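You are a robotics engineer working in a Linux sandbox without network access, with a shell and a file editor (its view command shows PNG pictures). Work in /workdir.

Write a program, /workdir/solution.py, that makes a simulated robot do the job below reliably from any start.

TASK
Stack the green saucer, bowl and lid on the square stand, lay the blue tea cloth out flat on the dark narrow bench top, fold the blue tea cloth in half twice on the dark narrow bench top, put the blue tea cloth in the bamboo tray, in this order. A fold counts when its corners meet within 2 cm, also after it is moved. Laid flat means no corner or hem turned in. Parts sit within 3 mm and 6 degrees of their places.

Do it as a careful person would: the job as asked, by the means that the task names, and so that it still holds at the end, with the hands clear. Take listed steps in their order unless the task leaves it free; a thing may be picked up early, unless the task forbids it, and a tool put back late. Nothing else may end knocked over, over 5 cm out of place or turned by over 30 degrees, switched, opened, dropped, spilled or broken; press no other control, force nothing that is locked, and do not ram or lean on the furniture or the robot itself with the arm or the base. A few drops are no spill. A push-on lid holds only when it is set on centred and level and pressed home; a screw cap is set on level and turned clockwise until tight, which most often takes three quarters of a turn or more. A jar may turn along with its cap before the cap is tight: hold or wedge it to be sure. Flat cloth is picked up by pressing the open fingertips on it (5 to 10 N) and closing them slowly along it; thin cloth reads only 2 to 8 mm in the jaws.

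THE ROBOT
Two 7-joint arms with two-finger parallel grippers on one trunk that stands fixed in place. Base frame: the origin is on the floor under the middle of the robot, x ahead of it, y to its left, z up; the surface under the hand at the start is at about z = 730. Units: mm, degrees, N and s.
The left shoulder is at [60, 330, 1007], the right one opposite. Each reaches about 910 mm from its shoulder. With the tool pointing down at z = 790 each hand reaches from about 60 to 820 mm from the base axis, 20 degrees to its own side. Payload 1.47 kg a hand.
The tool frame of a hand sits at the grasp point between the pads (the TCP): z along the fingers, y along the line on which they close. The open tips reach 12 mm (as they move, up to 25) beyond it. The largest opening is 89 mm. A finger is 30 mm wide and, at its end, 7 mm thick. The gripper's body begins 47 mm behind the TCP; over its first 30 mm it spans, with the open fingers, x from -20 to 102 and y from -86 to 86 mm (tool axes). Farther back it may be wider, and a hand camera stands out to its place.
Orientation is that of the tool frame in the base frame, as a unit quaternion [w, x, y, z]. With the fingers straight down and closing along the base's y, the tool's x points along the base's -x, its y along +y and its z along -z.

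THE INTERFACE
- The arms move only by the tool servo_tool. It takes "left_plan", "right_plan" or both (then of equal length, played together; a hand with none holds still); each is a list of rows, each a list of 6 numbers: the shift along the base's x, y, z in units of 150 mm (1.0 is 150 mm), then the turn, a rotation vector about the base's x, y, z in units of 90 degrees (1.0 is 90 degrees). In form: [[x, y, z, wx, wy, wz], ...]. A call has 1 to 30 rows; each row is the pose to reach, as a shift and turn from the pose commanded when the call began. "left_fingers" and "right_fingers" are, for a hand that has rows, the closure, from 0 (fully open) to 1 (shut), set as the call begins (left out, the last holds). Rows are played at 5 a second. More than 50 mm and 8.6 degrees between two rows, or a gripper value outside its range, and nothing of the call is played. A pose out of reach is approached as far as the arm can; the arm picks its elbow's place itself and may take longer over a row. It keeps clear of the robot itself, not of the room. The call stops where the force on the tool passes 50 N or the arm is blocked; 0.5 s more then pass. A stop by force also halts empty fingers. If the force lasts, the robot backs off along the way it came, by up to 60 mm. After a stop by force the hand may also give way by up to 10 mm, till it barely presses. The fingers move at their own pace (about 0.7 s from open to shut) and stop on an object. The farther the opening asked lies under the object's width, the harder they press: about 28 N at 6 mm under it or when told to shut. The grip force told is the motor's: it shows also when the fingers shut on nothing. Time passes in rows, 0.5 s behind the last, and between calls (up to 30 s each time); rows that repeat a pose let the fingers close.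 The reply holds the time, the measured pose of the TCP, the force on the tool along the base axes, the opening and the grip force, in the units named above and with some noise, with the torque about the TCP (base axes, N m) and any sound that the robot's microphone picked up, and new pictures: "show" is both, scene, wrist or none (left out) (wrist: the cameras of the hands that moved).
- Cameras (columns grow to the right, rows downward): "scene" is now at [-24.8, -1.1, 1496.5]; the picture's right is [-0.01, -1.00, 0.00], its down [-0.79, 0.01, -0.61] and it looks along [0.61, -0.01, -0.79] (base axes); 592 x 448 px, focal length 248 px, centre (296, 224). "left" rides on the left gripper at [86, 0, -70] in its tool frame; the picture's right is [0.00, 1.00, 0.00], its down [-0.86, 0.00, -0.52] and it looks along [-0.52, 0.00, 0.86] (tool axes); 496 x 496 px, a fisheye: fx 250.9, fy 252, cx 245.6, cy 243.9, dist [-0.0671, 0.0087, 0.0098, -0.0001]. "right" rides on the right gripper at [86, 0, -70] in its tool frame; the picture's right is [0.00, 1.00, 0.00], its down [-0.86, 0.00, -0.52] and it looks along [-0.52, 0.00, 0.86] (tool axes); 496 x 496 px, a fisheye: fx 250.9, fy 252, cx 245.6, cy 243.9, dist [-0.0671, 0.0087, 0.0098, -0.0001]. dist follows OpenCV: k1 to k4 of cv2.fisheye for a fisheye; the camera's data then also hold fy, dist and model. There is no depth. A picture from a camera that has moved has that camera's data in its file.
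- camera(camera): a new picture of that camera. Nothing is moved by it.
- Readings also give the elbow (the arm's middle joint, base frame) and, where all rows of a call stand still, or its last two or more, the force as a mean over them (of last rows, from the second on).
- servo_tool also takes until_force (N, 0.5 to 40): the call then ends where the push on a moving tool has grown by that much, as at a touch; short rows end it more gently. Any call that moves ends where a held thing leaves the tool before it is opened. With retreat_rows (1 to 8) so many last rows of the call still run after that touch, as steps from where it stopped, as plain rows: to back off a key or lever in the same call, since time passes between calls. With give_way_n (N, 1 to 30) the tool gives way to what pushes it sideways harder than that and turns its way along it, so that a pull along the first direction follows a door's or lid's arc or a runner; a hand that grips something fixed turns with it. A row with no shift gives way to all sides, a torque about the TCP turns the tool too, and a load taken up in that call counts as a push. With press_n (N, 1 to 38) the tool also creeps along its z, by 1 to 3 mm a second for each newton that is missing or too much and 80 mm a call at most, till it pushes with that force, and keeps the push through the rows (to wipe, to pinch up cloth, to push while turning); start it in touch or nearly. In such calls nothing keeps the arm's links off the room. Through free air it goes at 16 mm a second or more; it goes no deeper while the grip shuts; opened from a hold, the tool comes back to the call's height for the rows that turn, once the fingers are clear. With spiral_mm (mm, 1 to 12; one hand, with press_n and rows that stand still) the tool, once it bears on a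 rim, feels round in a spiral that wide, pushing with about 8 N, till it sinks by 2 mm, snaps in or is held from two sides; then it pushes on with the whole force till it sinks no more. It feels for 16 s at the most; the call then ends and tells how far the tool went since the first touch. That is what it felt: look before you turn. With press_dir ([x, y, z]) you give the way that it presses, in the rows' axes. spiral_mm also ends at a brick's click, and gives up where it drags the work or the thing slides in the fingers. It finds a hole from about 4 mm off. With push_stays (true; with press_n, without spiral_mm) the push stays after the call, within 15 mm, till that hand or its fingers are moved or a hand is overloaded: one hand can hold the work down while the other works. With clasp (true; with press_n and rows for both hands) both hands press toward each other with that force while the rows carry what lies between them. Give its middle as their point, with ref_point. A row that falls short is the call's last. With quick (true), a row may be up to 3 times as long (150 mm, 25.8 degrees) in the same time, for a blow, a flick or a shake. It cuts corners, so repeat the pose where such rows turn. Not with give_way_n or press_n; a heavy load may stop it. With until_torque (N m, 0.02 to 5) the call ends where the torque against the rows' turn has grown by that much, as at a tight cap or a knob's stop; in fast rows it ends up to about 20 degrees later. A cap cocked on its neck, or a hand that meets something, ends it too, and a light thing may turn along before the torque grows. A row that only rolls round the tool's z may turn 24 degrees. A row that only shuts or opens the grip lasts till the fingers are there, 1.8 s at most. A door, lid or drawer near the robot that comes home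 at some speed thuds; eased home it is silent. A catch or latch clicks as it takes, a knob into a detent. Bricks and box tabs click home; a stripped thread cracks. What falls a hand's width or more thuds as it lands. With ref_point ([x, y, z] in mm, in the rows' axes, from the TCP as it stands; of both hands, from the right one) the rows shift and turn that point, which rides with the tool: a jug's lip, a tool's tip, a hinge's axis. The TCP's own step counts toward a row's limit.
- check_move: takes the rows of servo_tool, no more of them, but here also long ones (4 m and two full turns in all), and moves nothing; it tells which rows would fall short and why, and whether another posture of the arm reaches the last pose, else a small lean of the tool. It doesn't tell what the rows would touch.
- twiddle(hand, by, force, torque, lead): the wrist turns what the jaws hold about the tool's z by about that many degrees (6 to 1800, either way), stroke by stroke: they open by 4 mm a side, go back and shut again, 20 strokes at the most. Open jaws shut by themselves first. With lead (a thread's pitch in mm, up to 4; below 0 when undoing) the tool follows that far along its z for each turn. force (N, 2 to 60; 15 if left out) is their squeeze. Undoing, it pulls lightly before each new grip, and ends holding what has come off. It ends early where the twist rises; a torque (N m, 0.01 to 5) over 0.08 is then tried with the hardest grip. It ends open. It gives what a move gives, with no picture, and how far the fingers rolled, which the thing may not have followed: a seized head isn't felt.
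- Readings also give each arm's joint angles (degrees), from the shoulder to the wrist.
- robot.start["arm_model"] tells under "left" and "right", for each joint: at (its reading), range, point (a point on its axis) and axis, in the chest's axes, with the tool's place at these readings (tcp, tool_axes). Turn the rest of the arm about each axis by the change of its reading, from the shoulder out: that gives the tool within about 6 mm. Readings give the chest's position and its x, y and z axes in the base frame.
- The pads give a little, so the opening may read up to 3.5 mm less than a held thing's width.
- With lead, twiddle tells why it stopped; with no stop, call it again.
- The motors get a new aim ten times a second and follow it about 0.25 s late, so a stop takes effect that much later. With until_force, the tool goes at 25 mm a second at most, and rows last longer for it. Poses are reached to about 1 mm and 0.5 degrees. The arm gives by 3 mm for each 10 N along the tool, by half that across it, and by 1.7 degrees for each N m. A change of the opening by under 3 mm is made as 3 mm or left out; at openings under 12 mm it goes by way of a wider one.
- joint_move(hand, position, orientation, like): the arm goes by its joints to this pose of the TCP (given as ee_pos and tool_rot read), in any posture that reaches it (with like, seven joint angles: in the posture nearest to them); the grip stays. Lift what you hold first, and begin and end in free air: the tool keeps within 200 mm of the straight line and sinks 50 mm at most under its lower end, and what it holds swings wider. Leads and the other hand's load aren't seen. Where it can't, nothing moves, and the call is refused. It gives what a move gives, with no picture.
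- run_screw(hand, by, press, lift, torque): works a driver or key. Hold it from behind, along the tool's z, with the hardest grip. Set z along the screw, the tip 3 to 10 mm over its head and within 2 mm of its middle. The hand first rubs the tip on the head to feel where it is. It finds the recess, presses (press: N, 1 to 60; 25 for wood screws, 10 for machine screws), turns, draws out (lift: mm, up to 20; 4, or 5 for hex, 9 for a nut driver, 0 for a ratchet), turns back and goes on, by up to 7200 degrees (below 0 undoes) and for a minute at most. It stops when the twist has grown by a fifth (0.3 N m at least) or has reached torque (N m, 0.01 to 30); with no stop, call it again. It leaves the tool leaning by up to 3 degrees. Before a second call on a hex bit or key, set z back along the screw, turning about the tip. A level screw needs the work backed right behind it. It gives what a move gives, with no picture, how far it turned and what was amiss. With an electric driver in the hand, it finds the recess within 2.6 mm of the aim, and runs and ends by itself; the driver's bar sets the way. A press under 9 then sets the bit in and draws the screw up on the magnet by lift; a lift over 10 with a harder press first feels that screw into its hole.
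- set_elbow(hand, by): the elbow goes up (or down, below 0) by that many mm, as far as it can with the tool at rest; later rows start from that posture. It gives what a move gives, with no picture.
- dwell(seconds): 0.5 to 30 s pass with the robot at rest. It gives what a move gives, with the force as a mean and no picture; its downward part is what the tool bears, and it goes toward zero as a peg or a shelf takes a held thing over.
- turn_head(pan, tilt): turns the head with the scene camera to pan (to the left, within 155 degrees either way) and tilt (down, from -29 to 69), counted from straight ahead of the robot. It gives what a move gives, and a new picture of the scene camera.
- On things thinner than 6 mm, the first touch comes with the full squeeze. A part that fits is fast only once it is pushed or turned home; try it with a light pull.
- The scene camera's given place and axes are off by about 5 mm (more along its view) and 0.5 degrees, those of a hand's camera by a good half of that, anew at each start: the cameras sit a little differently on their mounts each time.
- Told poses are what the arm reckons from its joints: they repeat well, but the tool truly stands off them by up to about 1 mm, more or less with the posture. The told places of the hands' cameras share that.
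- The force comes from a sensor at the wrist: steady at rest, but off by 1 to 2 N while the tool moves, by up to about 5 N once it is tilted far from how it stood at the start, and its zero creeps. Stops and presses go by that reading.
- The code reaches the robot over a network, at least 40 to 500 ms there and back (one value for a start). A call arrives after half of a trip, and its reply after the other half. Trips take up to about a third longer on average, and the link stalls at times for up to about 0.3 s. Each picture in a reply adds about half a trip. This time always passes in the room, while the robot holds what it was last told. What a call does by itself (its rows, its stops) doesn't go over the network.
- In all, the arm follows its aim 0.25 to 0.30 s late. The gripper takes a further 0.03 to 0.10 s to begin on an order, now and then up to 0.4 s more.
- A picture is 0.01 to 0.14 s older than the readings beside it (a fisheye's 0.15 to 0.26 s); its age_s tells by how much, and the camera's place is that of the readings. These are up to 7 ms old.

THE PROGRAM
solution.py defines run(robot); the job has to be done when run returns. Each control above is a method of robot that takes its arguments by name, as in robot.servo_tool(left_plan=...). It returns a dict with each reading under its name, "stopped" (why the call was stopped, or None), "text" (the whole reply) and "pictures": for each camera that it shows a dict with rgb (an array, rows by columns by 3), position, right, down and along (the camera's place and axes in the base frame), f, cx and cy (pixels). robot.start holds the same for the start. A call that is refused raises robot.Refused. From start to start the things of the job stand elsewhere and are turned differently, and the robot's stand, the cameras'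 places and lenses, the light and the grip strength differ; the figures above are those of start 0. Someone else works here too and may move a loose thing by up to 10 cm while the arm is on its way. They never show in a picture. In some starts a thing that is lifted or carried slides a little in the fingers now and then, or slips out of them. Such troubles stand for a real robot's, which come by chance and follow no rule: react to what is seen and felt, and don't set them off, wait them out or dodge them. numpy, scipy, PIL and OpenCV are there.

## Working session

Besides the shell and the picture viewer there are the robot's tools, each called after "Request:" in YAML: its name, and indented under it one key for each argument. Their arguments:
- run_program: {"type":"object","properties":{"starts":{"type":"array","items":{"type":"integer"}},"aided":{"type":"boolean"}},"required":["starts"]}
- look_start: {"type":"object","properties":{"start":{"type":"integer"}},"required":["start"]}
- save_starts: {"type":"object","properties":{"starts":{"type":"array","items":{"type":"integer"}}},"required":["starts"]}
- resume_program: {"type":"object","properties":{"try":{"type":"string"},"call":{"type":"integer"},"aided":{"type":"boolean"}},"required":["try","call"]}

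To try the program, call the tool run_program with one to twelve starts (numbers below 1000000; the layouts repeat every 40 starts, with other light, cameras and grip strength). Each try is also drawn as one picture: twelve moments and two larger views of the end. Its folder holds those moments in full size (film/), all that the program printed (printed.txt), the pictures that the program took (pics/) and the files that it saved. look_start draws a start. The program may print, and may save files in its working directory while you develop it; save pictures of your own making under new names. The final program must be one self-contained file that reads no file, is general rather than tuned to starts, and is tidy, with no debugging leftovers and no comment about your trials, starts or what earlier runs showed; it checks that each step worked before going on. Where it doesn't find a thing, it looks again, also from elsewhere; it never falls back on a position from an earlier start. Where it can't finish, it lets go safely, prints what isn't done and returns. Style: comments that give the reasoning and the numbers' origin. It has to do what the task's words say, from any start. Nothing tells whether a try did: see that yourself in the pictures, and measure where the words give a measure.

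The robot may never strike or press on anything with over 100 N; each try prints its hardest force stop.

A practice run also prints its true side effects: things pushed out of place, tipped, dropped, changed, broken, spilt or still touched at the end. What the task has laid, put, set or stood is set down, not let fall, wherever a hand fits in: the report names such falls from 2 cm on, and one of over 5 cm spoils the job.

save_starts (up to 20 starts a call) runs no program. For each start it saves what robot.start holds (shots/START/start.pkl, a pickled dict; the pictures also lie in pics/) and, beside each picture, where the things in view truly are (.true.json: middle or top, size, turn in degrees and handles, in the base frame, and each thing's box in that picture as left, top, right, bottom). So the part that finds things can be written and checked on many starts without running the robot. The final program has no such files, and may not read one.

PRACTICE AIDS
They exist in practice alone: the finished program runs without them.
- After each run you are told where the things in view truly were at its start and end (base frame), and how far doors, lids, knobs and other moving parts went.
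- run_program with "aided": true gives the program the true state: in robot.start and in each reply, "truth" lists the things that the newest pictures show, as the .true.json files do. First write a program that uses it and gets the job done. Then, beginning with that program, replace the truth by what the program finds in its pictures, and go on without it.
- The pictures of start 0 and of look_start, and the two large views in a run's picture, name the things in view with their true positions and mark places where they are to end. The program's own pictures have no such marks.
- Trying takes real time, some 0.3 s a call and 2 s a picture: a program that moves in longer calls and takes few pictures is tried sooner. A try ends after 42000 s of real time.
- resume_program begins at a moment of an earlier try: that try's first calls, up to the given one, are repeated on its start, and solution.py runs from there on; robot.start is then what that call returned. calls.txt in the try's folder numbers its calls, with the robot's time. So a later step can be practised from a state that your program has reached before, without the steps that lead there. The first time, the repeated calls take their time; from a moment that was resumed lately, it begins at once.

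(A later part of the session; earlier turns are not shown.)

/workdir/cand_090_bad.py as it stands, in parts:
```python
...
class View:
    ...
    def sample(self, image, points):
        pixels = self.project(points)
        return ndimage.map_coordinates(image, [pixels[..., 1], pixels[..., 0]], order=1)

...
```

```bash
cd /workdir && sed -n 1400,1873p solution.py
```

```text
        """Poses that lift two pinched corners till the cloth hangs free, swing them into line with y and stretch the hem."""
        across, middle = (start["left"] - start["right"])[:2], (start["left"] + start["right"])[:2] / 2
        span, above = min(norm(across), self.SPAN), (min(middle[0], self.bench.edge + 150), np.mean(self.hands.lane()))

        def line(share, span=span, leaning=1):
            heading = bearing(across) + share * wrap(90 - bearing(across))
            centre = middle + share * (above - middle)
            # Swinging on the way up keeps the nearer hand from rising into the other's forearm.
            z = BENCH_Z + CLOTH - np.interp(share, (0, 0.3, 0.65, 1), (200, 100, 30, 0))
            return {hand: within_reach(hand, pose(
                centre + SIDE[hand] * span / 2 * unit(heading), z, p[3] + share * (yaws[hand] - p[3]),
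                leaning * p[4:] @ unit(bearing(across)) * unit(heading))) for hand, p in start.items()}

        return [line(share) for share in np.linspace(0, 1, 7)] + [line(1, self.SPAN, 0)]

    def hold_up(self, yaws):
        *stops, taut = self.swing(dict(self.arms.at), yaws)
        self.hands.move({hand: [stop[hand] for stop in stops] for hand in HANDS}, step=25, hold=1)
        # Points that are nearer to each other than two corners come taut sooner.
        self.arms.move({hand: [taut[hand]] for hand in HANDS}, step=2.5, until_force=3)
        self.hands.check_held(HANDS)

    def lay(self):
        """Lay the flap beyond the pinches on the front of the bench, and draw the rest up over the edge by it."""
        hands, edge = self.hands, self.bench.edge

        def shifts(to):
            return {hand: (edge + to - self.arms.at[hand][0], 0) for hand in HANDS}

        hands.follow([(-15, CLOTH, 0)], step=25, hold=3)
        hands.follow([(-15, 110, 0)], step=20)
        # Leaning and backing off as the flap comes down lays it out ahead. Only near the edge does enough hang to
        # take up the slack. Where the robot's body is in the way, the hands lean less or stay farther in.
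        for x, lean in ((3, 20), (3, 15), (18, 20), (3, 10), (18, 15), (18, 10), (3, 5), (18, 5), (30, 0)):
            stops = [(x + 37, self.FLAP + 12, lean), (x + 33, self.FLAP - 4, lean), (x, 11, lean)]
            if self.arms.reaches(hands.ways(stops + [(x - 5, 11, lean + 1)])):
                break
        hands.follow(stops[:1], step=20)
        hands.follow(stops[1:] + [(45, 11, lean), (50, 7, 0)], step=5, hold=1)
        hands.press(HANDS, 5)
        # The jaws stay shut till more lies on the bench than hangs. Opened under pressure, they undo their own pleats.
        hands.slide(shifts(125), 5, push_stays=True)
        self.arms.stay(HANDS, 5, gap=48, press_n=5)
        hands.slide(shifts(CLOTH - self.FLAP + 30), 3)
        hands.expected = np.array([edge + HALF + 10, np.mean(hands.lane())])

    def smooth(self, cloth):
        """Draw out a pleat by the far hem. The rest of the cloth's weight holds against it."""
        ahead, left = unit(cloth.yaw), unit(cloth.yaw + 90)
        inward = max(self.bench.edge + self.MARGIN + 5 - cloth.corners[:, 0].min(), 0)
        poses, shifts = {}, {}
        for hand, corner, depth in zip(HANDS, cloth.corners[[2, 1]], cloth.depths):
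            offsets = cloth.outline - corner
            hem = offsets[(np.abs(offsets @ left + SIDE[hand] * 24) < 10) & (offsets @ ahead > -40)]
            place = corner - SIDE[hand] * 24 * left + ((np.median(hem @ ahead) if len(hem) else 0) - 17) * ahead
            shifts[hand] = (max(FLAT - depth + 4, 0) + inward) * ahead + 1.5 * SIDE[hand] * left
            poses[hand] = pose(place, BENCH_Z, LAYING_YAW[hand] + cloth.yaw, lean_to_reach(hand, place + shifts[hand]))
        self.hands.touch(poses, 0, 3, cloth)
        self.hands.slide(shifts, 3)
        self.hands.expected = cloth.middle + np.mean(list(shifts.values()), axis=0) / 2

    def press_diagonal(self, cloth, insets):
        """Press on two opposite corners, {index: how far in}. Returns each hand's corner and the way out over it."""
        corners = dict(zip(HANDS, sorted(insets, key=lambda i: -cloth.corners[i][1])))
        ways = {hand: unit(bearing(cloth.corners[i] - cloth.corners[i - 2])) for hand, i in corners.items()}
        self.hands.touch({hand: pose(cloth.corners[i] - insets[i] * ways[hand], BENCH_Z, LAYING_YAW[hand],
                                     lean_to_reach(hand, cloth.corners[i])) for hand, i in corners.items()}, 0, 4, cloth)
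        return corners, ways

    def square_up(self, cloth):
        """Stretch the shorter diagonal: that takes out wrinkles, and a cloth that lies skewed doesn't fold true."""
        first = np.argmin(cloth.diagonals)
        ways = self.press_diagonal(cloth, {first: 35, first + 2: 35})[1]
        # It springs back by about 3 mm at each end.
        pull = max(np.ptp(cloth.diagonals), FULL * np.sqrt(2) - 2 - cloth.diagonals[first]) / 2 + 3
        self.hands.slide({hand: pull * ways[hand] for hand in HANDS}, 4, step=1.5)

    def corner_heights(self, cloth):
        """How far the corners stand up, from their shift between two views. In one view they may well look flat."""
        bench, tips, places = self.bench, [], []
        farthest = min(cloth.middle[0] + 120, bench.wall - 140, 660)    # beyond that the hand would have to lean
        for x in (farthest, farthest - 230):
            view = bench.look("left", (x, cloth.middle[1]), 950, LAYING_YAW["left"])
            outline = (find_cloth(view, bench.wall) or cloth).outline
            tips.append(outline[(outline @ unit(cloth.yaw + np.arange(225, 585, 90))).argmax(0)])
            places.append(view.place)
        return norm(tips[0] - tips[1]) * (places[0][2] - BENCH_Z) / norm(places[0] - places[1])

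    def stroke(self, cloth, corner):
        """Stroke a corner that stands up or lies back outward and press it down, while the other hand holds the cloth."""
        corners, ways = self.press_diagonal(cloth, {corner: 65, (corner + 2) % 4: 35})
        hand = min(corners, key=lambda hand: corners[hand] != corner)
        skimming = raised(self.arms.at[hand], 4)
        self.hands.move({hand: [skimming, skimming + [*(52 * ways[hand]), 0, 0, 0, 0]]}, step=6)
        self.hands.press([hand], 5)
        self.hands.withdraw(HANDS)

    def relay(self, cloth):
        """Do the next thing toward laying the cloth anew by its likeliest corners. Returns whether it was laid."""
        if cloth.dent > 30:     # a heap has no sides
            self.held = []
        pairs = self.pairs(cloth)[:5]
        missed, self.missed = self.missed, False
        for worth, a, b, length in pairs:
            if missed or worth < pairs[0][0] - 0.35 and self.slides < 3:
                break
            if self.slides < 3 and norm(a.place - b.place) < length - 18:
                awkward, poses, yaws = self.plan(cloth, a, b, 16, 0)
                if awkward < 1.5 * self.AWKWARD:
                    self.slides += 1
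                    return self.pull_apart(poses, yaws, length)
            awkward, poses, yaws = self.plan(cloth, a, b, self.FLAP, PINCH_OPENING)
            if awkward < self.AWKWARD:
                self.tried += [a.place, b.place]
                self.slides, self.missed = 0, True
                self.hands.pinch(poses)
                self.missed = False
                self.hold_up(yaws)
                self.lay()
                self.held = [side + 90 - bearing(b.place - a.place) for side in self.held] + [90]
                return True
        if pairs and self.slides < 3:
            # The best pair can't be taken as it lies, or has been missed there: turn it to the far side.
            self.slides += 1
            _, a, b, _ = pairs[0]
            return self.fetch(cloth, wrap(90 - bearing(b.place - a.place)))
        return self.shake_out(cloth)

    def shake_out(self, cloth):
        """Where two hands find no hold, lift the cloth by one tip and let it down again: that shows other corners."""
        options = []
        for tip, side, hand in product(cloth.tips(), (0, 1), HANDS):
            worth, p, _ = self.options(hand, self.grip_at(cloth, tip, side, 35, PINCH_OPENING), PINCH_OPENING)[0]
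            options.append((tip.likeness + worth / 30 - 0.3 * self.stale(tip), tip.place, hand, p))
        if not options:
            return self.fetch(cloth)
        _, place, hand, p = max(options, key=lambda option: option[0])
        self.tried.append(place)
        self.slides = 0
        self.bench.park(OTHER[hand])
        self.hands.pinch({hand: p})
        self.hands.trail(hand)
        return True

    def take_out(self, cloth):
        """Lift the cloth out of the tray by its top layer, near the corner where the hems end."""
        place = self.bench.tray.place[:2] + np.clip(cloth.middle + 30 - self.bench.tray.place[:2], -45, 45)
        self.bench.park("left")
        self.hands.pinch({"right": within_reach("right", pose(place, BENCH_Z + 10, -135))})
        self.hands.trail("right")

    def improve(self, cloth, idle):
        """Do the next thing for a cloth that lies open, but for a pleat, wrinkles or a bent corner.

        `idle` counts the rounds that have brought nothing. Returns whether there was nothing to do."""
        right, left = self.hands.lane()
        if cloth.corners[:, 1].min() < right - 5 or cloth.corners[:, 1].max() > left + 5:
            self.fetch(cloth, -cloth.yaw)
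        elif cloth.depths.min() < FLAT - 12 or cloth.corners[:, 0].min() < self.bench.edge + self.MARGIN:
            self.smooth(cloth)
        elif not cloth.is_flat() and idle % 2 and cloth.cuts().max() > 9:
            self.stroke(cloth, cloth.cuts().argmax())
        elif not cloth.is_flat() or idle < 2 and np.ptp(cloth.diagonals) > 4.5:
            self.square_up(cloth)
        else:
            heights = self.corner_heights(cloth)
            # A creased tip springs back to some 12 mm however it is pressed; 5 mm more is the measurement's error.
            if heights.max() < 17:
                return True
            self.stroke(cloth, heights.argmax())
        return False

    def spread(self):
        """Returns the cloth once it is seen to lie flat and square."""
        least, idle = np.inf, 0
        for _ in range(80):
            cloth = self.hands.see("left")
            idle, least = 0 if cloth.flaws() < least - 4 else idle + 1, min(least, cloth.flaws())
            try:
                if outside(cloth.middle, self.bench.tray, TRAY_WIDTH) < 0:
                    self.take_out(cloth)
                elif np.abs(cloth.middle - self.middle()).max() > 60:
                    self.fetch(cloth, -cloth.yaw * cloth.lies_open())
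                elif cloth.is_packet():     # its layers would only slide along together
                    self.shake_out(cloth)
                    least = np.inf
                elif cloth.lies_open() and idle < (4 if cloth.is_flat(dent=16) else 2):
                    if self.improve(cloth, idle):
                        return cloth
                elif self.relay(cloth):
                    least = np.inf
            except Disturbed as trouble:
                print(f"Spreading the cloth: {trouble}; looking again.")
                self.hands.let_go()
                self.bench.locate_tray()
        raise Failed("the cloth could not be laid flat")


# ---------------------------------------------------------------- folding and putting away

def pad_pose(xy, z, gap, toward, lean, yaw):
    """The pose that has the edge of the lower pad at a place and height, the fingers leaning toward a bearing."""
    reach, rise = gap / 2 * unit(lean) + short_by(gap) * unit(lean - 90)
    return pose(xy + reach * unit(toward), BENCH_Z + z + rise, toward + yaw, lean * unit(toward))


class Folder:
    """Folds the flat cloth twice and puts it in the tray.

    A pinched pleat shifts two layers against each other, so once the cloth is
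    doubled, it is only slid whole or taken by its faces.
    """

    HAND = "right"      # for what one hand does: the tray is on its side
    NEAREST_END = 188.0  # x: the robot keeps a finger 180 mm out from its own stand, and the finger has to pass the end

    def __init__(self, hands):
        self.hands, self.bench, self.arms = hands, hands.bench, hands.arms
        self.to_turn = 0        # degrees by which the folded cloth has still to be turned

    def persist(self, cloth, z, act, can_act, done):
        """Act on the cloth and look at it again, till it is seen to be done."""
        for _ in range(9):
            try:
                act(cloth)
            except Disturbed as trouble:
                print(f"Folding the cloth: {trouble}; looking again.")
                self.hands.let_go()
            cloth = self.hands.see(self.HAND, BENCH_Z + z)
            if done(cloth):
                return cloth
            if not can_act(cloth):
                break
        raise Spoilt

    def first_fold(self, flat):
        return self.persist(flat, 2, self.halve, Cloth.is_flat, Cloth.is_halved)

    def second_fold(self, strip):
        return self.persist(strip, 3, self.quarter, Cloth.is_halved, Cloth.is_quartered)

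    def store(self, packet):
        return self.persist(packet, 6, self.bring_to_tray, Cloth.is_packet, self.in_tray)

    def halve(self, cloth):
        """Lift the cloth by the middles of two sides, so that its own weight brings the halves together."""
        hands = self.hands
        near_right, far_right, far_left, near_left = cloth.corners
        ends = {"left": (near_left + far_left) / 2, "right": (near_right + far_right) / 2}
        across = bearing(ends["left"] - ends["right"])
        grips = {hand: end - SIDE[hand] * 20 * unit(across) for hand, end in ends.items()}
        hands.pinch({hand: within_reach(hand, pose(grips[hand], BENCH_Z, LAYING_YAW[hand] + across - 90))
                     for hand in HANDS}, cloth)
        span, lane = norm(grips["left"] - grips["right"]), np.mean(hands.lane())
        lifted = {hand: within_reach(hand, pose((cloth.middle[0] - 30, lane + SIDE[hand] * (span / 2 - 1)),
                                                BENCH_Z + HALF + 30, LAYING_YAW[hand])) for hand in HANDS}
        hands.move({hand: [raised(self.arms.at[hand], 100), lifted[hand]] for hand in HANDS}, step=20, hold=1)
        hands.check_held(HANDS)
        # Draw the hanging halves over the front edge, and let go with the fingers trailing so that the fold lies down.
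        hands.follow([(-10, 165, 0)], step=20, hold=2)
        hands.follow([(-10, 87, 0), (50, 53, 0), (110, 30, -17), (172, 13, -35)], step=20, hold=1)
        self.arms.stay(HANDS, 3, gap=27)
        hands.follow([(200, 48, -35), (170, 130, 0)], step=30)
        hands.expected = np.array([self.bench.edge + 115, lane])

    def shove(self, cloth, middle, to, by=0):
        """Bring a folded cloth's middle to a place under two pressing fingertips, square to the bench and turned so much."""
        lean = max((lean_to_reach(self.HAND, xy) for xy in (middle, to)), key=norm)
        self.hands.touch({self.HAND: pose(middle, BENCH_Z + 4, cloth.yaw - (180 if by else 270), lean)}, 70, 5, cloth)
        self.to_turn = 0
        # In a quarter turn the cloth lags behind the fingers by some 2 degrees.
        self.hands.slide({self.HAND: to - middle}, 5, {self.HAND: 1.02 * (by - cloth.yaw)})
        self.hands.expected = np.asarray(to)

    def overhang(self, cloth, length, wanted):
        """How far a folded cloth overhangs the front edge, if it lies as wanted. Else None, after shoving it there."""
        edge = find_edge(cloth.view, self.bench.edge)
        x = max(edge - wanted, self.NEAREST_END) + length / 2
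        middle = cloth.corners[1:3].mean(0) - length / 2 * unit(cloth.yaw)
        right, left = self.hands.lane()
        if self.to_turn:
            self.shove(cloth, cloth.corners.mean(0), (x, (right + left) / 2 - 10), self.to_turn)
        elif abs(middle[0] - x) > 2.5 or abs(cloth.yaw) > 3:
            self.shove(cloth, middle, (x, np.clip(middle[1], right + 90, left - 120)))
        else:
            return edge + length / 2 - middle[0]
        return None

    def take_end(self, cloth, length, overhang, aside=0):
        """Take the overhanging end by its faces, so far to the right of its middle.

        Returns the hand's pose as a function of the way from that end, its lean, and how deep the end is in the jaws."""
        hand, hands, arms, ahead, wide = self.HAND, self.hands, self.arms, cloth.yaw, 86
        near = cloth.corners[1:3].mean(0) - length * unit(ahead) + aside * unit(ahead - 90)

        def at(along, z, lean, gap=0):
            return within_reach(hand, pad_pose(near + along * unit(ahead), z, gap, ahead, lean, -90))

        # Work near the robot's body takes the shoulder far round, so begin with the arm untwisted.
        self.bench.park(hand)
        if self.bench.travel(hand, at(-15, 60, 10, wide), z=820, gap=wide):
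            raise Disturbed("the hand did not get to the front edge")
        # The lean brings one pad below the bench's top while the other is still above it. Near the robot's body
        # there is only room to lean less, to go less deep and to pass the end more closely.
        for lean, below, clear in ((28, -22, 8), (24, -22, 8), *((21, -18, clear) for clear in (8, 6.5, 5, 3.5))):
            slope, closing = np.tan(np.radians(lean)), 17 - lean / 2
            stops = [(-clear - 15, 60, lean - 5), (-clear, 10, lean - 5), (-clear, -4, lean - 5),
                     (-3 - below * slope, below, lean)]
            if arms.reaches({hand: [at(along - 1, z, tilt + 0.5, wide) for along, z, tilt in stops]
                             + [at(overhang, closing, lean + 1)]}, step=8):
                break
        over, *down = (at(*stop, wide) for stop in stops)
        hands.move({hand: [over]}, hold=1)
        if not cloth.shows_in(self.bench.picture(hand)):
            raise Disturbed("the cloth was moved")
        arms.go(hand, *down, step=8, hold=1)
        arms.go(hand, at(overhang + 2, below, lean, wide), step=3, until_force=3)
        under = min((arms.measured(hand) - at(0, 0, lean, wide))[:2] @ unit(ahead) - 1, overhang)
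        scoop = (under, below), (under + 2, 2), (overhang + 8, closing)
        hands.move({hand: [at(along, z, lean, wide) for along, z in scoop]}, step=6, hold=1)
        # The jaws are quicker than the arm: closed in one go, the lower pad would push the end over.
        for gap in np.linspace(wide, 14, 6)[1:]:
            arms.go(hand, at(overhang + 8, closing, lean, gap), gap=gap, hold=1)
        arms.stay([hand], 2, gap=0)
        hands.tighten([hand], 10)
        return at, lean, -below / unit(lean)[0]

    def quarter(self, strip):
        """Lay the strip along x with its near end over the front edge; once it lies so, carry that end to the other."""
        hand, hands = self.HAND, self.hands
        # A left turn brings its open side from the front to the right.
        self.to_turn = 90 * (strip.widths.mean() > strip.depths.mean())
        # Both layers have to overhang by some 10 mm for a pad to get under; at 25 mm the open end droops.
        overhang = self.overhang(strip, FULL, 16)
        if overhang is None:
            return
        # The loose corners flap sooner than the folded side, so hold it nearer to them.
        at, lean, depth = self.take_end(strip, FULL, overhang, aside=20)
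        # What is in the jaws lies down beyond the fingertips, and slides on by 2 mm as it falls.
        # A way down steeper than 45 degrees would roll the fold too far.
        last = FULL - depth - 2
        hands.move({hand: [at(40, 55, 0.8 * lean), at(last - 70, 55, 0), at(last, 11, -10)]}, step=11, hold=1)
        self.arms.stay([hand], 3, gap=40)
        hands.withdraw([hand])
        hands.expected = strip.corners[1:3].mean(0) - HALF / 2 * unit(strip.yaw)
        self.to_turn = 90       # that brings the first fold to the front, and the corners to the outside of the bend

    def in_tray(self, packet):
        self.bench.locate_tray()
        if outside(packet.outline, self.bench.tray, TRAY_INSIDE).max() > 1:
            return False
        # The fingers leave a dent in the fold, and a layer that has slid shows in the outline by its whole shift.
        if not packet.is_quartered(within=13):
            raise Spoilt
        return True

    def trailing(self, xy, z, heading=-90, lean=35, gap=0):
        """The pose that draws the packet toward a heading, the fingers pointing back at it."""
        return within_reach(self.HAND, pad_pose(np.asarray(xy, float), z, gap, heading + 180, lean, -270))

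    def trail_in(self):
        """Draw the hanging packet onto the bench, round a bend and over the tray's rim. Returns where the fingers end.

        Let down on the flat top, a corner that flares may be turned under; the front edge brushes it back."""
        edge, tray, (rim, left) = self.bench.edge, self.bench.tray.place[:2], self.hands.lane()
        y, last = min(rim + 220, left - 105), tray - [0, 45]      # its middle trails 45 mm behind
        # It hangs down by 120 mm, and its layers flare by up to 25.
        way = [self.trailing((edge + x, y), z, 0, lean)
               for x, z, lean in ((-35, 165, 15), (-35, 80, 15), (30, 50, 25), (90, 42, 25))]
        # It follows like a trailer whose axle is 108 mm behind the grip. The axle's bend is wider than half the
        # packet, so that the inner side is drawn too and not pushed.
        bend = 110
        for heading in np.arange(0, -91, -10):
            axle = (tray[0] - bend, y - bend) + bend * unit(heading + 90)
            way.append(self.trailing(axle + 108 * unit(heading), 42, heading, 25))
        way += [self.trailing(last + [0, 50], 28), self.trailing(last, 16)]
        self.hands.move({self.HAND: way[:1]}, step=15, hold=2)
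        self.hands.move({self.HAND: way[1:]}, step=12, hold=1)
        return last

    def bring_to_tray(self, packet):
        """Take the packet by its first fold and trail it into the tray.

        Held there, neither fold can roll, and the dragging draws all four layers straight."""
        hand, hands, bench = self.HAND, self.hands, self.bench
        if outside(packet.middle, bench.tray, TRAY_INSIDE) < 0:
            return self.shove(packet, packet.corners.mean(0), bench.tray.place[:2])
        overhang = self.overhang(packet, HALF, 20)
        if overhang is None:
            return
        at, lean, _ = self.take_end(packet, HALF, overhang)
        hands.move({hand: [at(50, 90, lean), at(100, 160, 10)]}, step=15)
        for _ in range(3):
            hands.check_held([hand])
            last = self.trail_in()
            if shows_tray(bench.picture(hand), bench.tray):
                break
            print("The tray is no longer where it was; looking for it.")
            hands.move({hand: [self.trailing(last + [0, 30], 70), self.trailing(last + [0, 90], 170, lean=10)]}, step=15)
            bench.locate_tray()
        else:
            raise Disturbed("the tray keeps moving")
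        hands.move({hand: [self.trailing(last, 16, gap=24)]}, gap=24, hold=2)
        hands.move({hand: [self.trailing(last - [0, 30], 40, gap=24), self.trailing(last, 130, lean=0, gap=24)]}, step=15)
        hands.expected = bench.tray.place[:2]


# ---------------------------------------------------------------- the job

class Job:
    """The steps in their order, and which of them are still to do."""

    STEPS = ("stack the tea set", "lay the cloth flat", "fold the cloth twice", "put the cloth in the tray")
    LANE = 298.0    # the cloth's side, and what it may lie off the middle or askew

    def __init__(self, robot):
        self.bench = Bench(robot)
        self.stacker, self.hands = Stacker(self.bench), ClothHands(self.bench)
        self.left_to_do = list(self.STEPS)
        self.stand_was = None   # where the stand has to be put back

    def stack(self):
        self.bench.survey()
        for part in PARTS:
            self.stacker.stack(part)
        self.left_to_do = list(self.STEPS[1:])

    def make_room(self):
        missing = self.LANE - np.ptp(self.hands.lane())
        if missing > 0:
            if self.stand_was is None:
                self.stand_was = self.bench.stand.place[:2]
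            self.bench.park("right")
            self.stacker.make_room(missing + 20)

    def do_cloth(self):
        for _ in range(6):
            self.left_to_do = list(self.STEPS[1:])
            self.make_room()
            folder = Folder(self.hands)
            try:
                flat = Spreader(self.hands).spread()
                self.left_to_do.pop(0)
                packet = folder.second_fold(folder.first_fold(flat))
                self.left_to_do.pop(0)
                self.bench.locate_tray()
                folder.store(packet)
                self.left_to_do.pop(0)
                return
            except Spoilt:
                print("The folds are not neat; laying the cloth flat again.")
        raise Failed("the cloth's folds did not come out neat")

    def clear_up(self):
        """Put the stand back if it was in the way, see that the stack has held, and take the hands off the bench."""
        self.bench.park("right")
        if self.STEPS[0] not in self.left_to_do:
            self.stacker.locate_stand()
            if self.stand_was is not None and not self.stacker.push_stand(self.stand_was):
                self.left_to_do.append("put the stand back")
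            if not self.stacker.centred(PARTS[-1], within=4):
                self.left_to_do.insert(0, self.STEPS[0])
        self.bench.park("left")


def run(robot):
    job = Job(robot)
    for steps in ((job.stack, job.do_cloth), (job.hands.let_go, job.clear_up)):
        try:
            for step in steps:
                step()
        except (Failed, robot.Refused) as trouble:
            print(f"Stopping: {trouble}.")
    print("Not done: " + "; ".join(job.left_to_do) + "." if job.left_to_do else "The job is done.")
```

```bash
cd /workdir && python -c "
import random
random.seed()
lay=random.sample(range(40),12)
print(sorted(7000+l for l in lay))"
```

```text
[7003, 7007, 7008, 7009, 7013, 7014, 7025, 7026, 7029, 7032, 7033, 7035]
```

Request:
run_program:
  starts: [7003,7007,7008,7009,7013,7014,7025,7026,7029,7032,7033,7035]

```text
start 7003: the program ran to its end; ended at 638 s after 279 calls; force stops 0; side effects: none; picture: runs/091_start7003/film.png
truly, at the start (base frame, mm): square brewing stand middle [500.0, 214.0, 737.0], turned 87.0 degrees; green saucer middle [555.0, 359.0, 739.0], turned -66.0 degrees; brewing bowl middle [322.0, 198.0, 753.0], turned 87.0 degrees; brewing bowl lid middle [343.0, 411.0, 743.0], turned 29.0 degrees; blue tea cloth middle [510.0, 43.0, 748.0], its own corners [[496.0, -15.0, 731.0], [488.0, 99.0, 731.0], [565.0, 134.0, 731.0], [536.0, -85.0, 731.0]], 32% lying open; dark narrow bench top top [424.0, -265.0, 730.0], turned -90.0 degrees; cloth tray top [400.0, -255.0, 735.0], turned -90.0 degrees; bamboo tray middle [400.0, -255.0, 739.0], turned -90.0 degrees
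truly, at the end (base frame, mm): square brewing stand middle [500.0, 214.0, 737.0], turned 87.0 degrees; green saucer middle [500.0, 214.0, 748.0], turned -6.0 degrees; brewing bowl middle [499.0, 214.0, 767.0], turned 87.0 degrees; brewing bowl lid middle [500.0, 214.0, 797.0], turned 29.0 degrees; blue tea cloth middle [399.0, -255.0, 738.0], its own corners [[463.0, -188.0, 738.0], [465.0, -189.0, 737.0], [464.0, -188.0, 736.0], [458.0, -186.0, 741.0]], 27% lying open; dark narrow bench top top [424.0, -265.0, 730.0], turned -90.0 degrees; cloth tray top [400.0, -255.0, 735.0], turned -90.0 degrees; upper lantern storey middle [310.0, -455.0, 750.0], turned -90.0 degrees; large lantern roof middle [435.0, -500.0, 753.0], turned -90.0 degrees; finished pagoda lantern middle [578.0, -530.0, 869.0], turned -90.0 degrees; bamboo tray middle [400.0, -255.0, 739.0], turned -90.0 degrees; lantern floor middle [310.0, -555.0, 745.0], turned -90.0 degrees; lotus bud middle [327.0, 713.0, 796.0], turned -90.0 degrees; lantern plinth middle [440.0, -680.0, 748.0], turned -90.0 degrees; frog finial middle [300.0, -670.0, 746.0], turned -90.0 degrees; small pink petal middle [258.0, 731.0, 769.0], turned 0.0 degrees
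The job is done.

start 7007: the program ran to its end; ended at 629 s after 292 calls; force stops 0; side effects: none; picture: runs/091_start7007/film.png
truly, at the start (base frame, mm): square brewing stand middle [561.0, 273.0, 737.0], turned 167.0 degrees; green saucer middle [544.0, 406.0, 739.0], turned 86.0 degrees; brewing bowl middle [437.0, 424.0, 753.0], turned 61.0 degrees; brewing bowl lid middle [374.0, 246.0, 743.0], turned 68.0 degrees; blue tea cloth middle [604.0, 49.0, 749.0], its own corners [[589.0, 2.0, 731.0], [595.0, 115.0, 731.0], [607.0, 71.0, 773.0], [619.0, -70.0, 731.0]], 24% lying open; dark narrow bench top top [524.0, -265.0, 730.0], turned -90.0 degrees; cloth tray top [500.0, -255.0, 735.0], turned -90.0 degrees; bamboo tray middle [500.0, -255.0, 739.0], turned -90.0 degrees; lotus bud middle [427.0, 713.0, 796.0], turned -90.0 degrees; upper lantern storey middle [410.0, -455.0, 750.0], turned -90.0 degrees
truly, at the end (base frame, mm): square brewing stand middle [561.0, 273.0, 737.0], turned 167.0 degrees; green saucer middle [561.0, 273.0, 748.0], turned 46.0 degrees; brewing bowl middle [561.0, 272.0, 767.0], turned 61.0 degrees; brewing bowl lid middle [561.0, 272.0, 797.0], turned 68.0 degrees; blue tea cloth middle [502.0, -259.0, 738.0], its own corners [[563.0, -193.0, 740.0], [568.0, -195.0, 738.0], [567.0, -199.0, 736.0], [564.0, -195.0, 736.0]], 27% lying open; dark narrow bench top top [524.0, -265.0, 730.0], turned -90.0 degrees; cloth tray top [500.0, -255.0, 735.0], turned -90.0 degrees; upper lantern storey middle [410.0, -455.0, 750.0], turned -90.0 degrees; lantern floor middle [410.0, -555.0, 745.0], turned -90.0 degrees; bamboo tray middle [500.0, -255.0, 739.0], turned -90.0 degrees; large lantern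 roof middle [535.0, -500.0, 753.0], turned -90.0 degrees; finished pagoda lantern middle [678.0, -530.0, 869.0], turned -90.0 degrees; lotus bud middle [427.0, 713.0, 796.0], turned -90.0 degrees; frog finial middle [400.0, -670.0, 746.0], turned -90.0 degrees; small pink petal middle [288.0, 697.0, 769.0], turned 0.0 degrees; lantern plinth middle [540.0, -680.0, 748.0], turned -90.0 degrees
The job is done.

start 7008: the program ran to its end; ended at 943 s after 414 calls; force stops 0; side effects: none; picture: runs/091_start7008/film.png
truly, at the start (base frame, mm): square brewing stand middle [477.0, 239.0, 737.0], turned 65.0 degrees; green saucer middle [620.0, 374.0, 739.0], turned 11.0 degrees; brewing bowl middle [379.0, 416.0, 753.0], turned -63.0 degrees; brewing bowl lid middle [335.0, 225.0, 743.0], turned -44.0 degrees; blue tea cloth middle [535.0, -14.0, 750.0], its own corners [[518.0, -64.0, 735.0], [502.0, 53.0, 732.0], [539.0, 30.0, 781.0], [559.0, -119.0, 731.0]], 24% lying open; dark narrow bench top top [524.0, -265.0, 730.0], turned -90.0 degrees; cloth tray top [500.0, -255.0, 735.0], turned -90.0 degrees; bamboo tray middle [500.0, -255.0, 739.0], turned -90.0 degrees
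truly, at the end (base frame, mm): square brewing stand middle [477.0, 239.0, 737.0], turned 65.0 degrees; green saucer middle [477.0, 238.0, 748.0], turned 11.0 degrees; brewing bowl middle [476.0, 239.0, 767.0], turned -62.0 degrees; brewing bowl lid middle [477.0, 239.0, 797.0], turned -44.0 degrees; blue tea cloth middle [501.0, -259.0, 738.0], its own corners [[565.0, -195.0, 736.0], [557.0, -187.0, 738.0], [564.0, -193.0, 739.0], [569.0, -194.0, 736.0]], 27% lying open; dark narrow bench top top [524.0, -265.0, 730.0], turned -90.0 degrees; cloth tray top [500.0, -255.0, 735.0], turned -90.0 degrees; upper lantern storey middle [410.0, -455.0, 750.0], turned -90.0 degrees; bamboo tray middle [500.0, -255.0, 739.0], turned -90.0 degrees; lantern floor middle [410.0, -555.0, 745.0], turned -90.0 degrees; large lantern roof middle [535.0, -500.0, 753.0], turned -90.0 degrees; finished pagoda lantern middle [678.0, -530.0, 869.0], turned -90.0 degrees; lotus bud middle [427.0, 713.0, 796.0], turned -90.0 degrees; frog finial middle [400.0, -670.0, 746.0], turned -90.0 degrees; small pink petal middle [288.0, 697.0, 769.0], turned 0.0 degrees; lantern plinth middle [540.0, -680.0, 748.0], turned -90.0 degrees
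The job is done.

start 7009: the program ran to its end; ended at 609 s after 297 calls; force stops 0; side effects: none; picture: runs/091_start7009/film.png
truly, at the start (base frame, mm): square brewing stand middle [678.0, 211.0, 737.0], turned 95.0 degrees; green saucer middle [724.0, 373.0, 739.0], turned -124.0 degrees; brewing bowl middle [523.0, 362.0, 753.0], turned 172.0 degrees; brewing bowl lid middle [522.0, 214.0, 743.0], turned 133.0 degrees; blue tea cloth middle [675.0, 5.0, 747.0], its own corners [[670.0, -41.0, 731.0], [666.0, 62.0, 731.0], [746.0, 94.0, 731.0], [693.0, -123.0, 731.0]], 31% lying open; dark narrow bench top top [624.0, -265.0, 730.0], turned -90.0 degrees; cloth tray top [600.0, -255.0, 735.0], turned -90.0 degrees; small pink petal middle [388.0, 697.0, 769.0], turned 0.0 degrees; small pink petal middle [388.0, 765.0, 769.0], turned 0.0 degrees; lotus bud middle [527.0, 712.0, 796.0], turned -90.0 degrees; small pink petal middle [458.0, 731.0, 769.0], turned 0.0 degrees; small pink petal middle [388.0, 833.0, 769.0], turned 0.0 degrees; small pink petal middle [458.0, 799.0, 769.0], turned 0.0 degrees; petal rack middle [453.0, 765.0, 740.0], turned -90.0 degrees; bamboo tray middle [600.0, -255.0, 739.0], turned -90.0 degrees; seed pod middle [528.0, 825.0, 771.0], turned 90.0 degrees
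truly, at the end (base frame, mm): square brewing stand middle [678.0, 211.0, 737.0], turned 95.0 degrees; green saucer middle [679.0, 211.0, 748.0], turned -124.0 degrees; brewing bowl middle [678.0, 211.0, 767.0], turned 172.0 degrees; brewing bowl lid middle [678.0, 212.0, 797.0], turned 133.0 degrees; blue tea cloth middle [602.0, -261.0, 738.0], its own corners [[671.0, -196.0, 736.0], [665.0, -197.0, 736.0], [660.0, -191.0, 739.0], [666.0, -194.0, 738.0]], 27% lying open; dark narrow bench top top [624.0, -265.0, 730.0], turned -90.0 degrees; cloth tray top [600.0, -255.0, 735.0], turned -90.0 degrees; upper lantern storey middle [510.0, -455.0, 750.0], turned -90.0 degrees; lantern floor middle [510.0, -555.0, 745.0], turned -90.0 degrees; bamboo tray middle [600.0, -255.0, 739.0], turned -90.0 degrees; large lantern roof middle [635.0, -500.0, 753.0], turned -90.0 degrees; small pink petal middle [388.0, 697.0, 769.0], turned 0.0 degrees; lotus bud middle [527.0, 712.0, 796.0], turned -90.0 degrees; frog finial middle [500.0, -670.0, 746.0], turned -90.0 degrees; small pink petal middle [458.0, 731.0, 769.0], turned 0.0 degrees; finished pagoda lantern middle [777.0, -530.0, 869.0], turned -90.0 degrees
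The job is done.

start 7013: the program ran to its end; ended at 1372 s after 596 calls; force stops 0; side effects: none; picture: runs/091_start7013/film.png
truly, at the start (base frame, mm): square brewing stand middle [632.0, 311.0, 737.0], turned -100.0 degrees; green saucer middle [603.0, 483.0, 739.0], turned 120.0 degrees; brewing bowl middle [442.0, 470.0, 753.0], turned -38.0 degrees; brewing bowl lid middle [484.0, 253.0, 743.0], turned 69.0 degrees; blue tea cloth middle [723.0, 98.0, 748.0], its own corners [[703.0, 48.0, 736.0], [690.0, 166.0, 732.0], [806.0, 177.0, 731.0], [748.0, -9.0, 731.0]], 31% lying open; dark narrow bench top top [624.0, -165.0, 730.0], turned -90.0 degrees; cloth tray top [600.0, -155.0, 735.0], turned -90.0 degrees; bamboo tray middle [600.0, -155.0, 739.0], turned -90.0 degrees; upper lantern storey middle [510.0, -355.0, 750.0], turned -90.0 degrees; large lantern roof middle [635.0, -400.0, 753.0], turned -90.0 degrees; lantern floor middle [510.0, -455.0, 745.0], turned -90.0 degrees; finished pagoda lantern middle [777.0, -430.0, 869.0], turned -90.0 degrees
truly, at the end (base frame, mm): square brewing stand middle [632.0, 311.0, 737.0], turned -100.0 degrees; green saucer middle [632.0, 311.0, 748.0], turned 62.0 degrees; brewing bowl middle [632.0, 311.0, 767.0], turned -39.0 degrees; brewing bowl lid middle [631.0, 312.0, 797.0], turned 69.0 degrees; blue tea cloth middle [602.0, -161.0, 738.0], its own corners [[660.0, -90.0, 740.0], [665.0, -98.0, 736.0], [670.0, -100.0, 736.0], [660.0, -97.0, 736.0]], 27% lying open; dark narrow bench top top [624.0, -165.0, 730.0], turned -90.0 degrees; cloth tray top [600.0, -155.0, 735.0], turned -90.0 degrees; upper lantern storey middle [510.0, -355.0, 750.0], turned -90.0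 degrees; lantern floor middle [510.0, -455.0, 745.0], turned -90.0 degrees; frog finial middle [500.0, -570.0, 746.0], turned -90.0 degrees; large lantern roof middle [635.0, -400.0, 753.0], turned -90.0 degrees; bamboo tray middle [600.0, -155.0, 739.0], turned -90.0 degrees; lantern plinth middle [639.0, -580.0, 748.0], turned -90.0 degrees; finished pagoda lantern middle [777.0, -430.0, 869.0], turned -90.0 degrees
Spreading the cloth: stopped in row 3 (right hand): the held thing left the tool; the commanded pose is now the measured one; looking again.
The job is done.

start 7014: the program ran to its end; ended at 502 s after 268 calls; force stops 0; side effects: none; picture: runs/091_start7014/film.png
truly, at the start (base frame, mm): square brewing stand middle [450.0, 235.0, 737.0], turned 70.0 degrees; green saucer middle [540.0, 384.0, 739.0], turned -53.0 degrees; brewing bowl middle [341.0, 385.0, 753.0], turned 80.0 degrees; brewing bowl lid middle [280.0, 249.0, 743.0], turned 8.0 degrees; blue tea cloth middle [492.0, 17.0, 746.0], its own corners [[465.0, -48.0, 731.0], [453.0, 80.0, 732.0], [569.0, 110.0, 737.0], [497.0, -110.0, 731.0]], 34% lying open; dark narrow bench top top [424.0, -265.0, 730.0], turned -90.0 degrees; cloth tray top [400.0, -255.0, 735.0], turned -90.0 degrees; bamboo tray middle [400.0, -255.0, 739.0], turned -90.0 degrees
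truly, at the end (base frame, mm): square brewing stand middle [450.0, 235.0, 737.0], turned 70.0 degrees; green saucer middle [450.0, 235.0, 748.0], turned -13.0 degrees; brewing bowl middle [450.0, 236.0, 767.0], turned 80.0 degrees; brewing bowl lid middle [449.0, 236.0, 797.0], turned 8.0 degrees; blue tea cloth middle [399.0, -253.0, 738.0], its own corners [[466.0, -186.0, 738.0], [464.0, -189.0, 737.0], [464.0, -187.0, 736.0], [457.0, -182.0, 739.0]], 27% lying open; dark narrow bench top top [424.0, -265.0, 730.0], turned -90.0 degrees; cloth tray top [400.0, -255.0, 735.0], turned -90.0 degrees; upper lantern storey middle [310.0, -455.0, 750.0], turned -90.0 degrees; large lantern roof middle [435.0, -500.0, 753.0], turned -90.0 degrees; finished pagoda lantern middle [577.0, -530.0, 869.0], turned -90.0 degrees; bamboo tray middle [400.0, -255.0, 739.0], turned -90.0 degrees; lantern floor middle [310.0, -555.0, 745.0], turned -90.0 degrees; lotus bud middle [327.0, 712.0, 796.0], turned -90.0 degrees; lantern plinth middle [439.0, -680.0, 748.0], turned -90.0 degrees; frog finial middle [300.0, -670.0, 746.0], turned -90.0 degrees; small pink petal middle [258.0, 731.0, 769.0], turned 0.0 degrees
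The job is done.

start 7025: the program ran to its end; ended at 595 s after 290 calls; force stops 0; side effects: none; picture: runs/091_start7025/film.png
truly, at the start (base frame, mm): square brewing stand middle [643.0, 291.0, 737.0], turned -74.0 degrees; green saucer middle [651.0, 436.0, 739.0], turned 49.0 degrees; brewing bowl middle [482.0, 400.0, 753.0], turned 155.0 degrees; brewing bowl lid middle [401.0, 215.0, 743.0], turned 89.0 degrees; blue tea cloth middle [575.0, 66.0, 747.0], its own corners [[541.0, 10.0, 731.0], [537.0, 121.0, 731.0], [647.0, 158.0, 731.0], [604.0, -65.0, 731.0]], 35% lying open; dark narrow bench top top [574.0, -215.0, 730.0], turned -90.0 degrees; cloth tray top [550.0, -205.0, 735.0], turned -90.0 degrees; bamboo tray middle [550.0, -205.0, 739.0], turned -90.0 degrees; upper lantern storey middle [460.0, -405.0, 750.0], turned -90.0 degrees
truly, at the end (base frame, mm): square brewing stand middle [643.0, 291.0, 737.0], turned -74.0 degrees; green saucer middle [643.0, 291.0, 748.0], turned 49.0 degrees; brewing bowl middle [643.0, 291.0, 767.0], turned 155.0 degrees; brewing bowl lid middle [643.0, 292.0, 797.0], turned 89.0 degrees; blue tea cloth middle [550.0, -210.0, 738.0], its own corners [[610.0, -142.0, 748.0], [612.0, -146.0, 747.0], [618.0, -145.0, 736.0], [616.0, -144.0, 736.0]], 27% lying open; dark narrow bench top top [574.0, -215.0, 730.0], turned -90.0 degrees; cloth tray top [550.0, -205.0, 735.0], turned -90.0 degrees; upper lantern storey middle [460.0, -405.0, 750.0], turned -90.0 degrees; lantern floor middle [460.0, -505.0, 745.0], turned -90.0 degrees; large lantern roof middle [585.0, -450.0, 753.0], turned -90.0 degrees; bamboo tray middle [550.0, -205.0, 739.0], turned -90.0 degrees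; frog finial middle [450.0, -620.0, 746.0], turned -90.0 degrees; finished pagoda lantern middle [728.0, -480.0, 869.0], turned -90.0 degrees; lantern plinth middle [590.0, -630.0, 748.0], turned -90.0 degrees; lotus bud middle [477.0, 763.0, 796.0], turned -90.0 degrees; small pink petal middle [338.0, 747.0, 769.0], turned 0.0 degrees
The job is done.

start 7026: the program ran to its end; ended at 559 s after 261 calls; force stops 0; side effects: none; picture: runs/091_start7026/film.png
truly, at the start (base frame, mm): square brewing stand middle [527.0, 237.0, 737.0], turned -25.0 degrees; green saucer middle [516.0, 398.0, 739.0], turned -3.0 degrees; brewing bowl middle [370.0, 355.0, 753.0], turned -131.0 degrees; brewing bowl lid middle [369.0, 236.0, 743.0], turned 155.0 degrees; blue tea cloth middle [608.0, -6.0, 747.0], its own corners [[617.0, -41.0, 731.0], [588.0, 44.0, 731.0], [650.0, 90.0, 731.0], [660.0, -137.0, 731.0]], 33% lying open; dark narrow bench top top [524.0, -265.0, 730.0], turned -90.0 degrees; cloth tray top [500.0, -255.0, 735.0], turned -90.0 degrees; bamboo tray middle [500.0, -255.0, 739.0], turned -90.0 degrees
truly, at the end (base frame, mm): square brewing stand middle [527.0, 237.0, 737.0], turned -25.0 degrees; green saucer middle [526.0, 238.0, 748.0], turned -11.0 degrees; brewing bowl middle [527.0, 238.0, 767.0], turned -131.0 degrees; brewing bowl lid middle [527.0, 237.0, 797.0], turned 155.0 degrees; blue tea cloth middle [506.0, -255.0, 738.0], its own corners [[578.0, -194.0, 736.0], [568.0, -193.0, 736.0], [571.0, -188.0, 738.0], [575.0, -191.0, 737.0]], 27% lying open; dark narrow bench top top [524.0, -265.0, 730.0], turned -90.0 degrees; cloth tray top [500.0, -255.0, 735.0], turned -90.0 degrees; upper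 lantern storey middle [410.0, -455.0, 750.0], turned -90.0 degrees; bamboo tray middle [500.0, -255.0, 739.0], turned -90.0 degrees; lantern floor middle [410.0, -555.0, 745.0], turned -90.0 degrees; large lantern roof middle [535.0, -500.0, 753.0], turned -90.0 degrees; finished pagoda lantern middle [678.0, -530.0, 869.0], turned -90.0 degrees; lotus bud middle [427.0, 713.0, 796.0], turned -90.0 degrees; frog finial middle [400.0, -670.0, 746.0], turned -90.0 degrees; small pink petal middle [288.0, 697.0, 769.0], turned 0.0 degrees; lantern plinth middle [540.0, -680.0, 748.0], turned -90.0 degrees
The job is done.

start 7029: the program ran to its end; ended at 1759 s after 779 calls; force stops 0; side effects: none; picture: runs/091_start7029/film.png
truly, at the start (base frame, mm): square brewing stand middle [636.0, 236.0, 737.0], turned -68.0 degrees; green saucer middle [691.0, 388.0, 739.0], turned -175.0 degrees; brewing bowl middle [481.0, 407.0, 753.0], turned -16.0 degrees; brewing bowl lid middle [473.0, 205.0, 743.0], turned -69.0 degrees; blue tea cloth middle [631.0, 33.0, 748.0], its own corners [[645.0, -11.0, 731.0], [595.0, 79.0, 732.0], [686.0, 122.0, 731.0], [658.0, -94.0, 731.0]], 32% lying open; dark narrow bench top top [624.0, -265.0, 730.0], turned -90.0 degrees; cloth tray top [600.0, -255.0, 735.0], turned -90.0 degrees; bamboo tray middle [600.0, -255.0, 739.0], turned -90.0 degrees
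truly, at the end (base frame, mm): square brewing stand middle [636.0, 236.0, 737.0], turned -68.0 degrees; green saucer middle [637.0, 235.0, 748.0], turned -175.0 degrees; brewing bowl middle [636.0, 235.0, 767.0], turned -16.0 degrees; brewing bowl lid middle [636.0, 236.0, 797.0], turned -70.0 degrees; blue tea cloth middle [603.0, -258.0, 738.0], its own corners [[667.0, -196.0, 736.0], [669.0, -193.0, 737.0], [665.0, -189.0, 737.0], [659.0, -183.0, 740.0]], 27% lying open; dark narrow bench top top [624.0, -265.0, 730.0], turned -90.0 degrees; cloth tray top [600.0, -255.0, 735.0], turned -90.0 degrees; upper lantern storey middle [510.0, -455.0, 750.0], turned -90.0 degrees; lantern floor middle [510.0, -555.0, 745.0], turned -90.0 degrees; bamboo tray middle [600.0, -255.0, 739.0], turned -90.0 degrees; large lantern roof middle [635.0, -500.0, 753.0], turned -90.0 degrees; small pink petal middle [388.0, 697.0, 769.0], turned 0.0 degrees; lotus bud middle [527.0, 713.0, 796.0], turned -90.0 degrees; frog finial middle [500.0, -670.0, 746.0], turned -90.0 degrees; small pink petal middle [458.0, 731.0, 769.0], turned 0.0 degrees; finished pagoda lantern middle [778.0, -530.0, 869.0], turned -90.0 degrees
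Spreading the cloth: the fingers caught nothing; looking again.
The folds are not neat; laying the cloth flat again.
The job is done.

start 7032: the program ran to its end; ended at 810 s after 342 calls; force stops 0; side effects: none; picture: runs/091_start7032/film.png
truly, at the start (base frame, mm): square brewing stand middle [548.0, 199.0, 737.0], turned 180.0 degrees; green saucer middle [670.0, 455.0, 739.0], turned -135.0 degrees; brewing bowl middle [524.0, 510.0, 753.0], turned 169.0 degrees; brewing bowl lid middle [522.0, 413.0, 743.0], turned 60.0 degrees; blue tea cloth middle [741.0, 97.0, 746.0], its own corners [[746.0, 45.0, 731.0], [696.0, 150.0, 731.0], [823.0, 196.0, 731.0], [768.0, -33.0, 731.0]], 36% lying open; dark narrow bench top top [674.0, -165.0, 730.0], turned -90.0 degrees; cloth tray top [650.0, -155.0, 735.0], turned -90.0 degrees; bamboo tray middle [650.0, -155.0, 739.0], turned -90.0 degrees; upper lantern storey middle [560.0, -355.0, 750.0], turned -90.0 degrees; lotus bud middle [577.0, 813.0, 796.0], turned -90.0 degrees; small pink petal middle [438.0, 797.0, 769.0], turned 0.0 degrees; large lantern roof middle [685.0, -400.0, 753.0], turned -90.0 degrees; lantern floor middle [560.0, -455.0, 745.0], turned -90.0 degrees
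truly, at the end (base frame, mm): square brewing stand middle [549.0, 199.0, 737.0], turned 179.0 degrees; green saucer middle [550.0, 199.0, 748.0], turned -135.0 degrees; brewing bowl middle [549.0, 199.0, 767.0], turned 169.0 degrees; brewing bowl lid middle [549.0, 199.0, 797.0], turned 60.0 degrees; blue tea cloth middle [650.0, -158.0, 738.0], its own corners [[720.0, -93.0, 737.0], [713.0, -95.0, 736.0], [706.0, -85.0, 738.0], [709.0, -86.0, 737.0]], 27% lying open; dark narrow bench top top [674.0, -165.0, 730.0], turned -90.0 degrees; cloth tray top [650.0, -155.0, 735.0], turned -90.0 degrees; upper lantern storey middle [560.0, -355.0, 750.0], turned -90.0 degrees; lantern floor middle [560.0, -455.0, 745.0], turned -90.0 degrees; frog finial middle [550.0, -570.0, 746.0], turned -90.0 degrees; large lantern roof middle [685.0, -400.0, 753.0], turned -90.0 degrees; bamboo tray middle [650.0, -155.0, 739.0], turned -90.0 degrees; red candle middle [560.0, -690.0, 742.0], turned -90.0 degrees; lantern plinth middle [690.0, -580.0, 748.0], turned -90.0 degrees
Spreading the cloth: stopped in row 4 (right hand): the held thing left the tool; the commanded pose is now the measured one; looking again.
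The job is done.

start 7033: the program ran to its end; ended at 560 s after 271 calls; force stops 0; side effects: none; picture: runs/091_start7033/film.png
truly, at the start (base frame, mm): square brewing stand middle [584.0, 232.0, 737.0], turned 18.0 degrees; green saucer middle [686.0, 382.0, 739.0], turned -81.0 degrees; brewing bowl middle [472.0, 377.0, 753.0], turned 77.0 degrees; brewing bowl lid middle [446.0, 259.0, 743.0], turned 91.0 degrees; blue tea cloth middle [722.0, -5.0, 747.0], its own corners [[697.0, -66.0, 733.0], [695.0, 53.0, 731.0], [766.0, 95.0, 731.0], [755.0, -133.0, 731.0]], 33% lying open; dark narrow bench top top [624.0, -265.0, 730.0], turned -90.0 degrees; cloth tray top [600.0, -255.0, 735.0], turned -90.0 degrees; bamboo tray middle [600.0, -255.0, 739.0], turned -90.0 degrees
truly, at the end (base frame, mm): square brewing stand middle [584.0, 232.0, 737.0], turned 18.0 degrees; green saucer middle [584.0, 233.0, 748.0], turned -84.0 degrees; brewing bowl middle [584.0, 234.0, 767.0], turned 77.0 degrees; brewing bowl lid middle [583.0, 234.0, 797.0], turned 93.0 degrees; blue tea cloth middle [602.0, -260.0, 738.0], its own corners [[669.0, -199.0, 738.0], [668.0, -198.0, 737.0], [666.0, -199.0, 736.0], [662.0, -190.0, 738.0]], 27% lying open; dark narrow bench top top [624.0, -265.0, 730.0], turned -90.0 degrees; cloth tray top [600.0, -255.0, 735.0], turned -90.0 degrees; upper lantern storey middle [510.0, -455.0, 750.0], turned -90.0 degrees; lantern floor middle [510.0, -555.0, 745.0], turned -90.0 degrees; bamboo tray middle [600.0, -255.0, 739.0], turned -90.0 degrees; large lantern roof middle [635.0, -500.0, 753.0], turned -90.0 degrees; small pink petal middle [388.0, 697.0, 769.0], turned 0.0 degrees; lotus bud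 middle [527.0, 712.0, 796.0], turned -90.0 degrees; frog finial middle [500.0, -670.0, 746.0], turned -90.0 degrees; small pink petal middle [458.0, 731.0, 769.0], turned 0.0 degrees; finished pagoda lantern middle [777.0, -530.0, 869.0], turned -90.0 degrees
The job is done.

start 7035: the program ran to its end; ended at 611 s after 300 calls; force stops 0; side effects: none; picture: runs/091_start7035/film.png
truly, at the start (base frame, mm): square brewing stand middle [365.0, 161.0, 737.0], turned 158.0 degrees; green saucer middle [505.0, 396.0, 739.0], turned -130.0 degrees; brewing bowl middle [338.0, 474.0, 753.0], turned 42.0 degrees; brewing bowl lid middle [362.0, 310.0, 743.0], turned 84.0 degrees; blue tea cloth middle [571.0, 39.0, 747.0], its own corners [[573.0, -5.0, 731.0], [548.0, 92.0, 731.0], [624.0, 138.0, 731.0], [610.0, -94.0, 731.0]], 35% lying open; dark narrow bench top top [474.0, -215.0, 730.0], turned -90.0 degrees; cloth tray top [450.0, -205.0, 735.0], turned -90.0 degrees; bamboo tray middle [450.0, -205.0, 739.0], turned -90.0 degrees; upper lantern storey middle [360.0, -405.0, 750.0], turned -90.0 degrees; finished pagoda lantern middle [628.0, -480.0, 869.0], turned -90.0 degrees; large lantern roof middle [485.0, -450.0, 753.0], turned -90.0 degrees
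truly, at the end (base frame, mm): square brewing stand middle [363.0, 162.0, 737.0], turned 157.0 degrees; green saucer middle [362.0, 161.0, 748.0], turned -131.0 degrees; brewing bowl middle [363.0, 162.0, 767.0], turned 41.0 degrees; brewing bowl lid middle [363.0, 162.0, 797.0], turned 83.0 degrees; blue tea cloth middle [452.0, -208.0, 738.0], its own corners [[523.0, -144.0, 736.0], [517.0, -145.0, 736.0], [513.0, -139.0, 738.0], [514.0, -141.0, 737.0]], 26% lying open; dark narrow bench top top [474.0, -215.0, 730.0], turned -90.0 degrees; cloth tray top [450.0, -205.0, 735.0], turned -90.0 degrees; upper lantern storey middle [360.0, -405.0, 750.0], turned -90.0 degrees; large lantern roof middle [485.0, -450.0, 753.0], turned -90.0 degrees; lantern floor middle [360.0, -505.0, 745.0], turned -90.0 degrees; finished pagoda lantern middle [628.0, -480.0, 869.0], turned -90.0 degrees; bamboo tray middle [450.0, -205.0, 739.0], turned -90.0 degrees; frog finial middle [350.0, -620.0, 746.0], turned -90.0 degrees; lantern plinth middle [490.0, -630.0, 748.0], turned -90.0 degrees; lotus bud middle [377.0, 763.0, 796.0], turned -90.0 degrees; red candle middle [360.0, -740.0, 742.0], turned -90.0 degrees
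The job is done.
```

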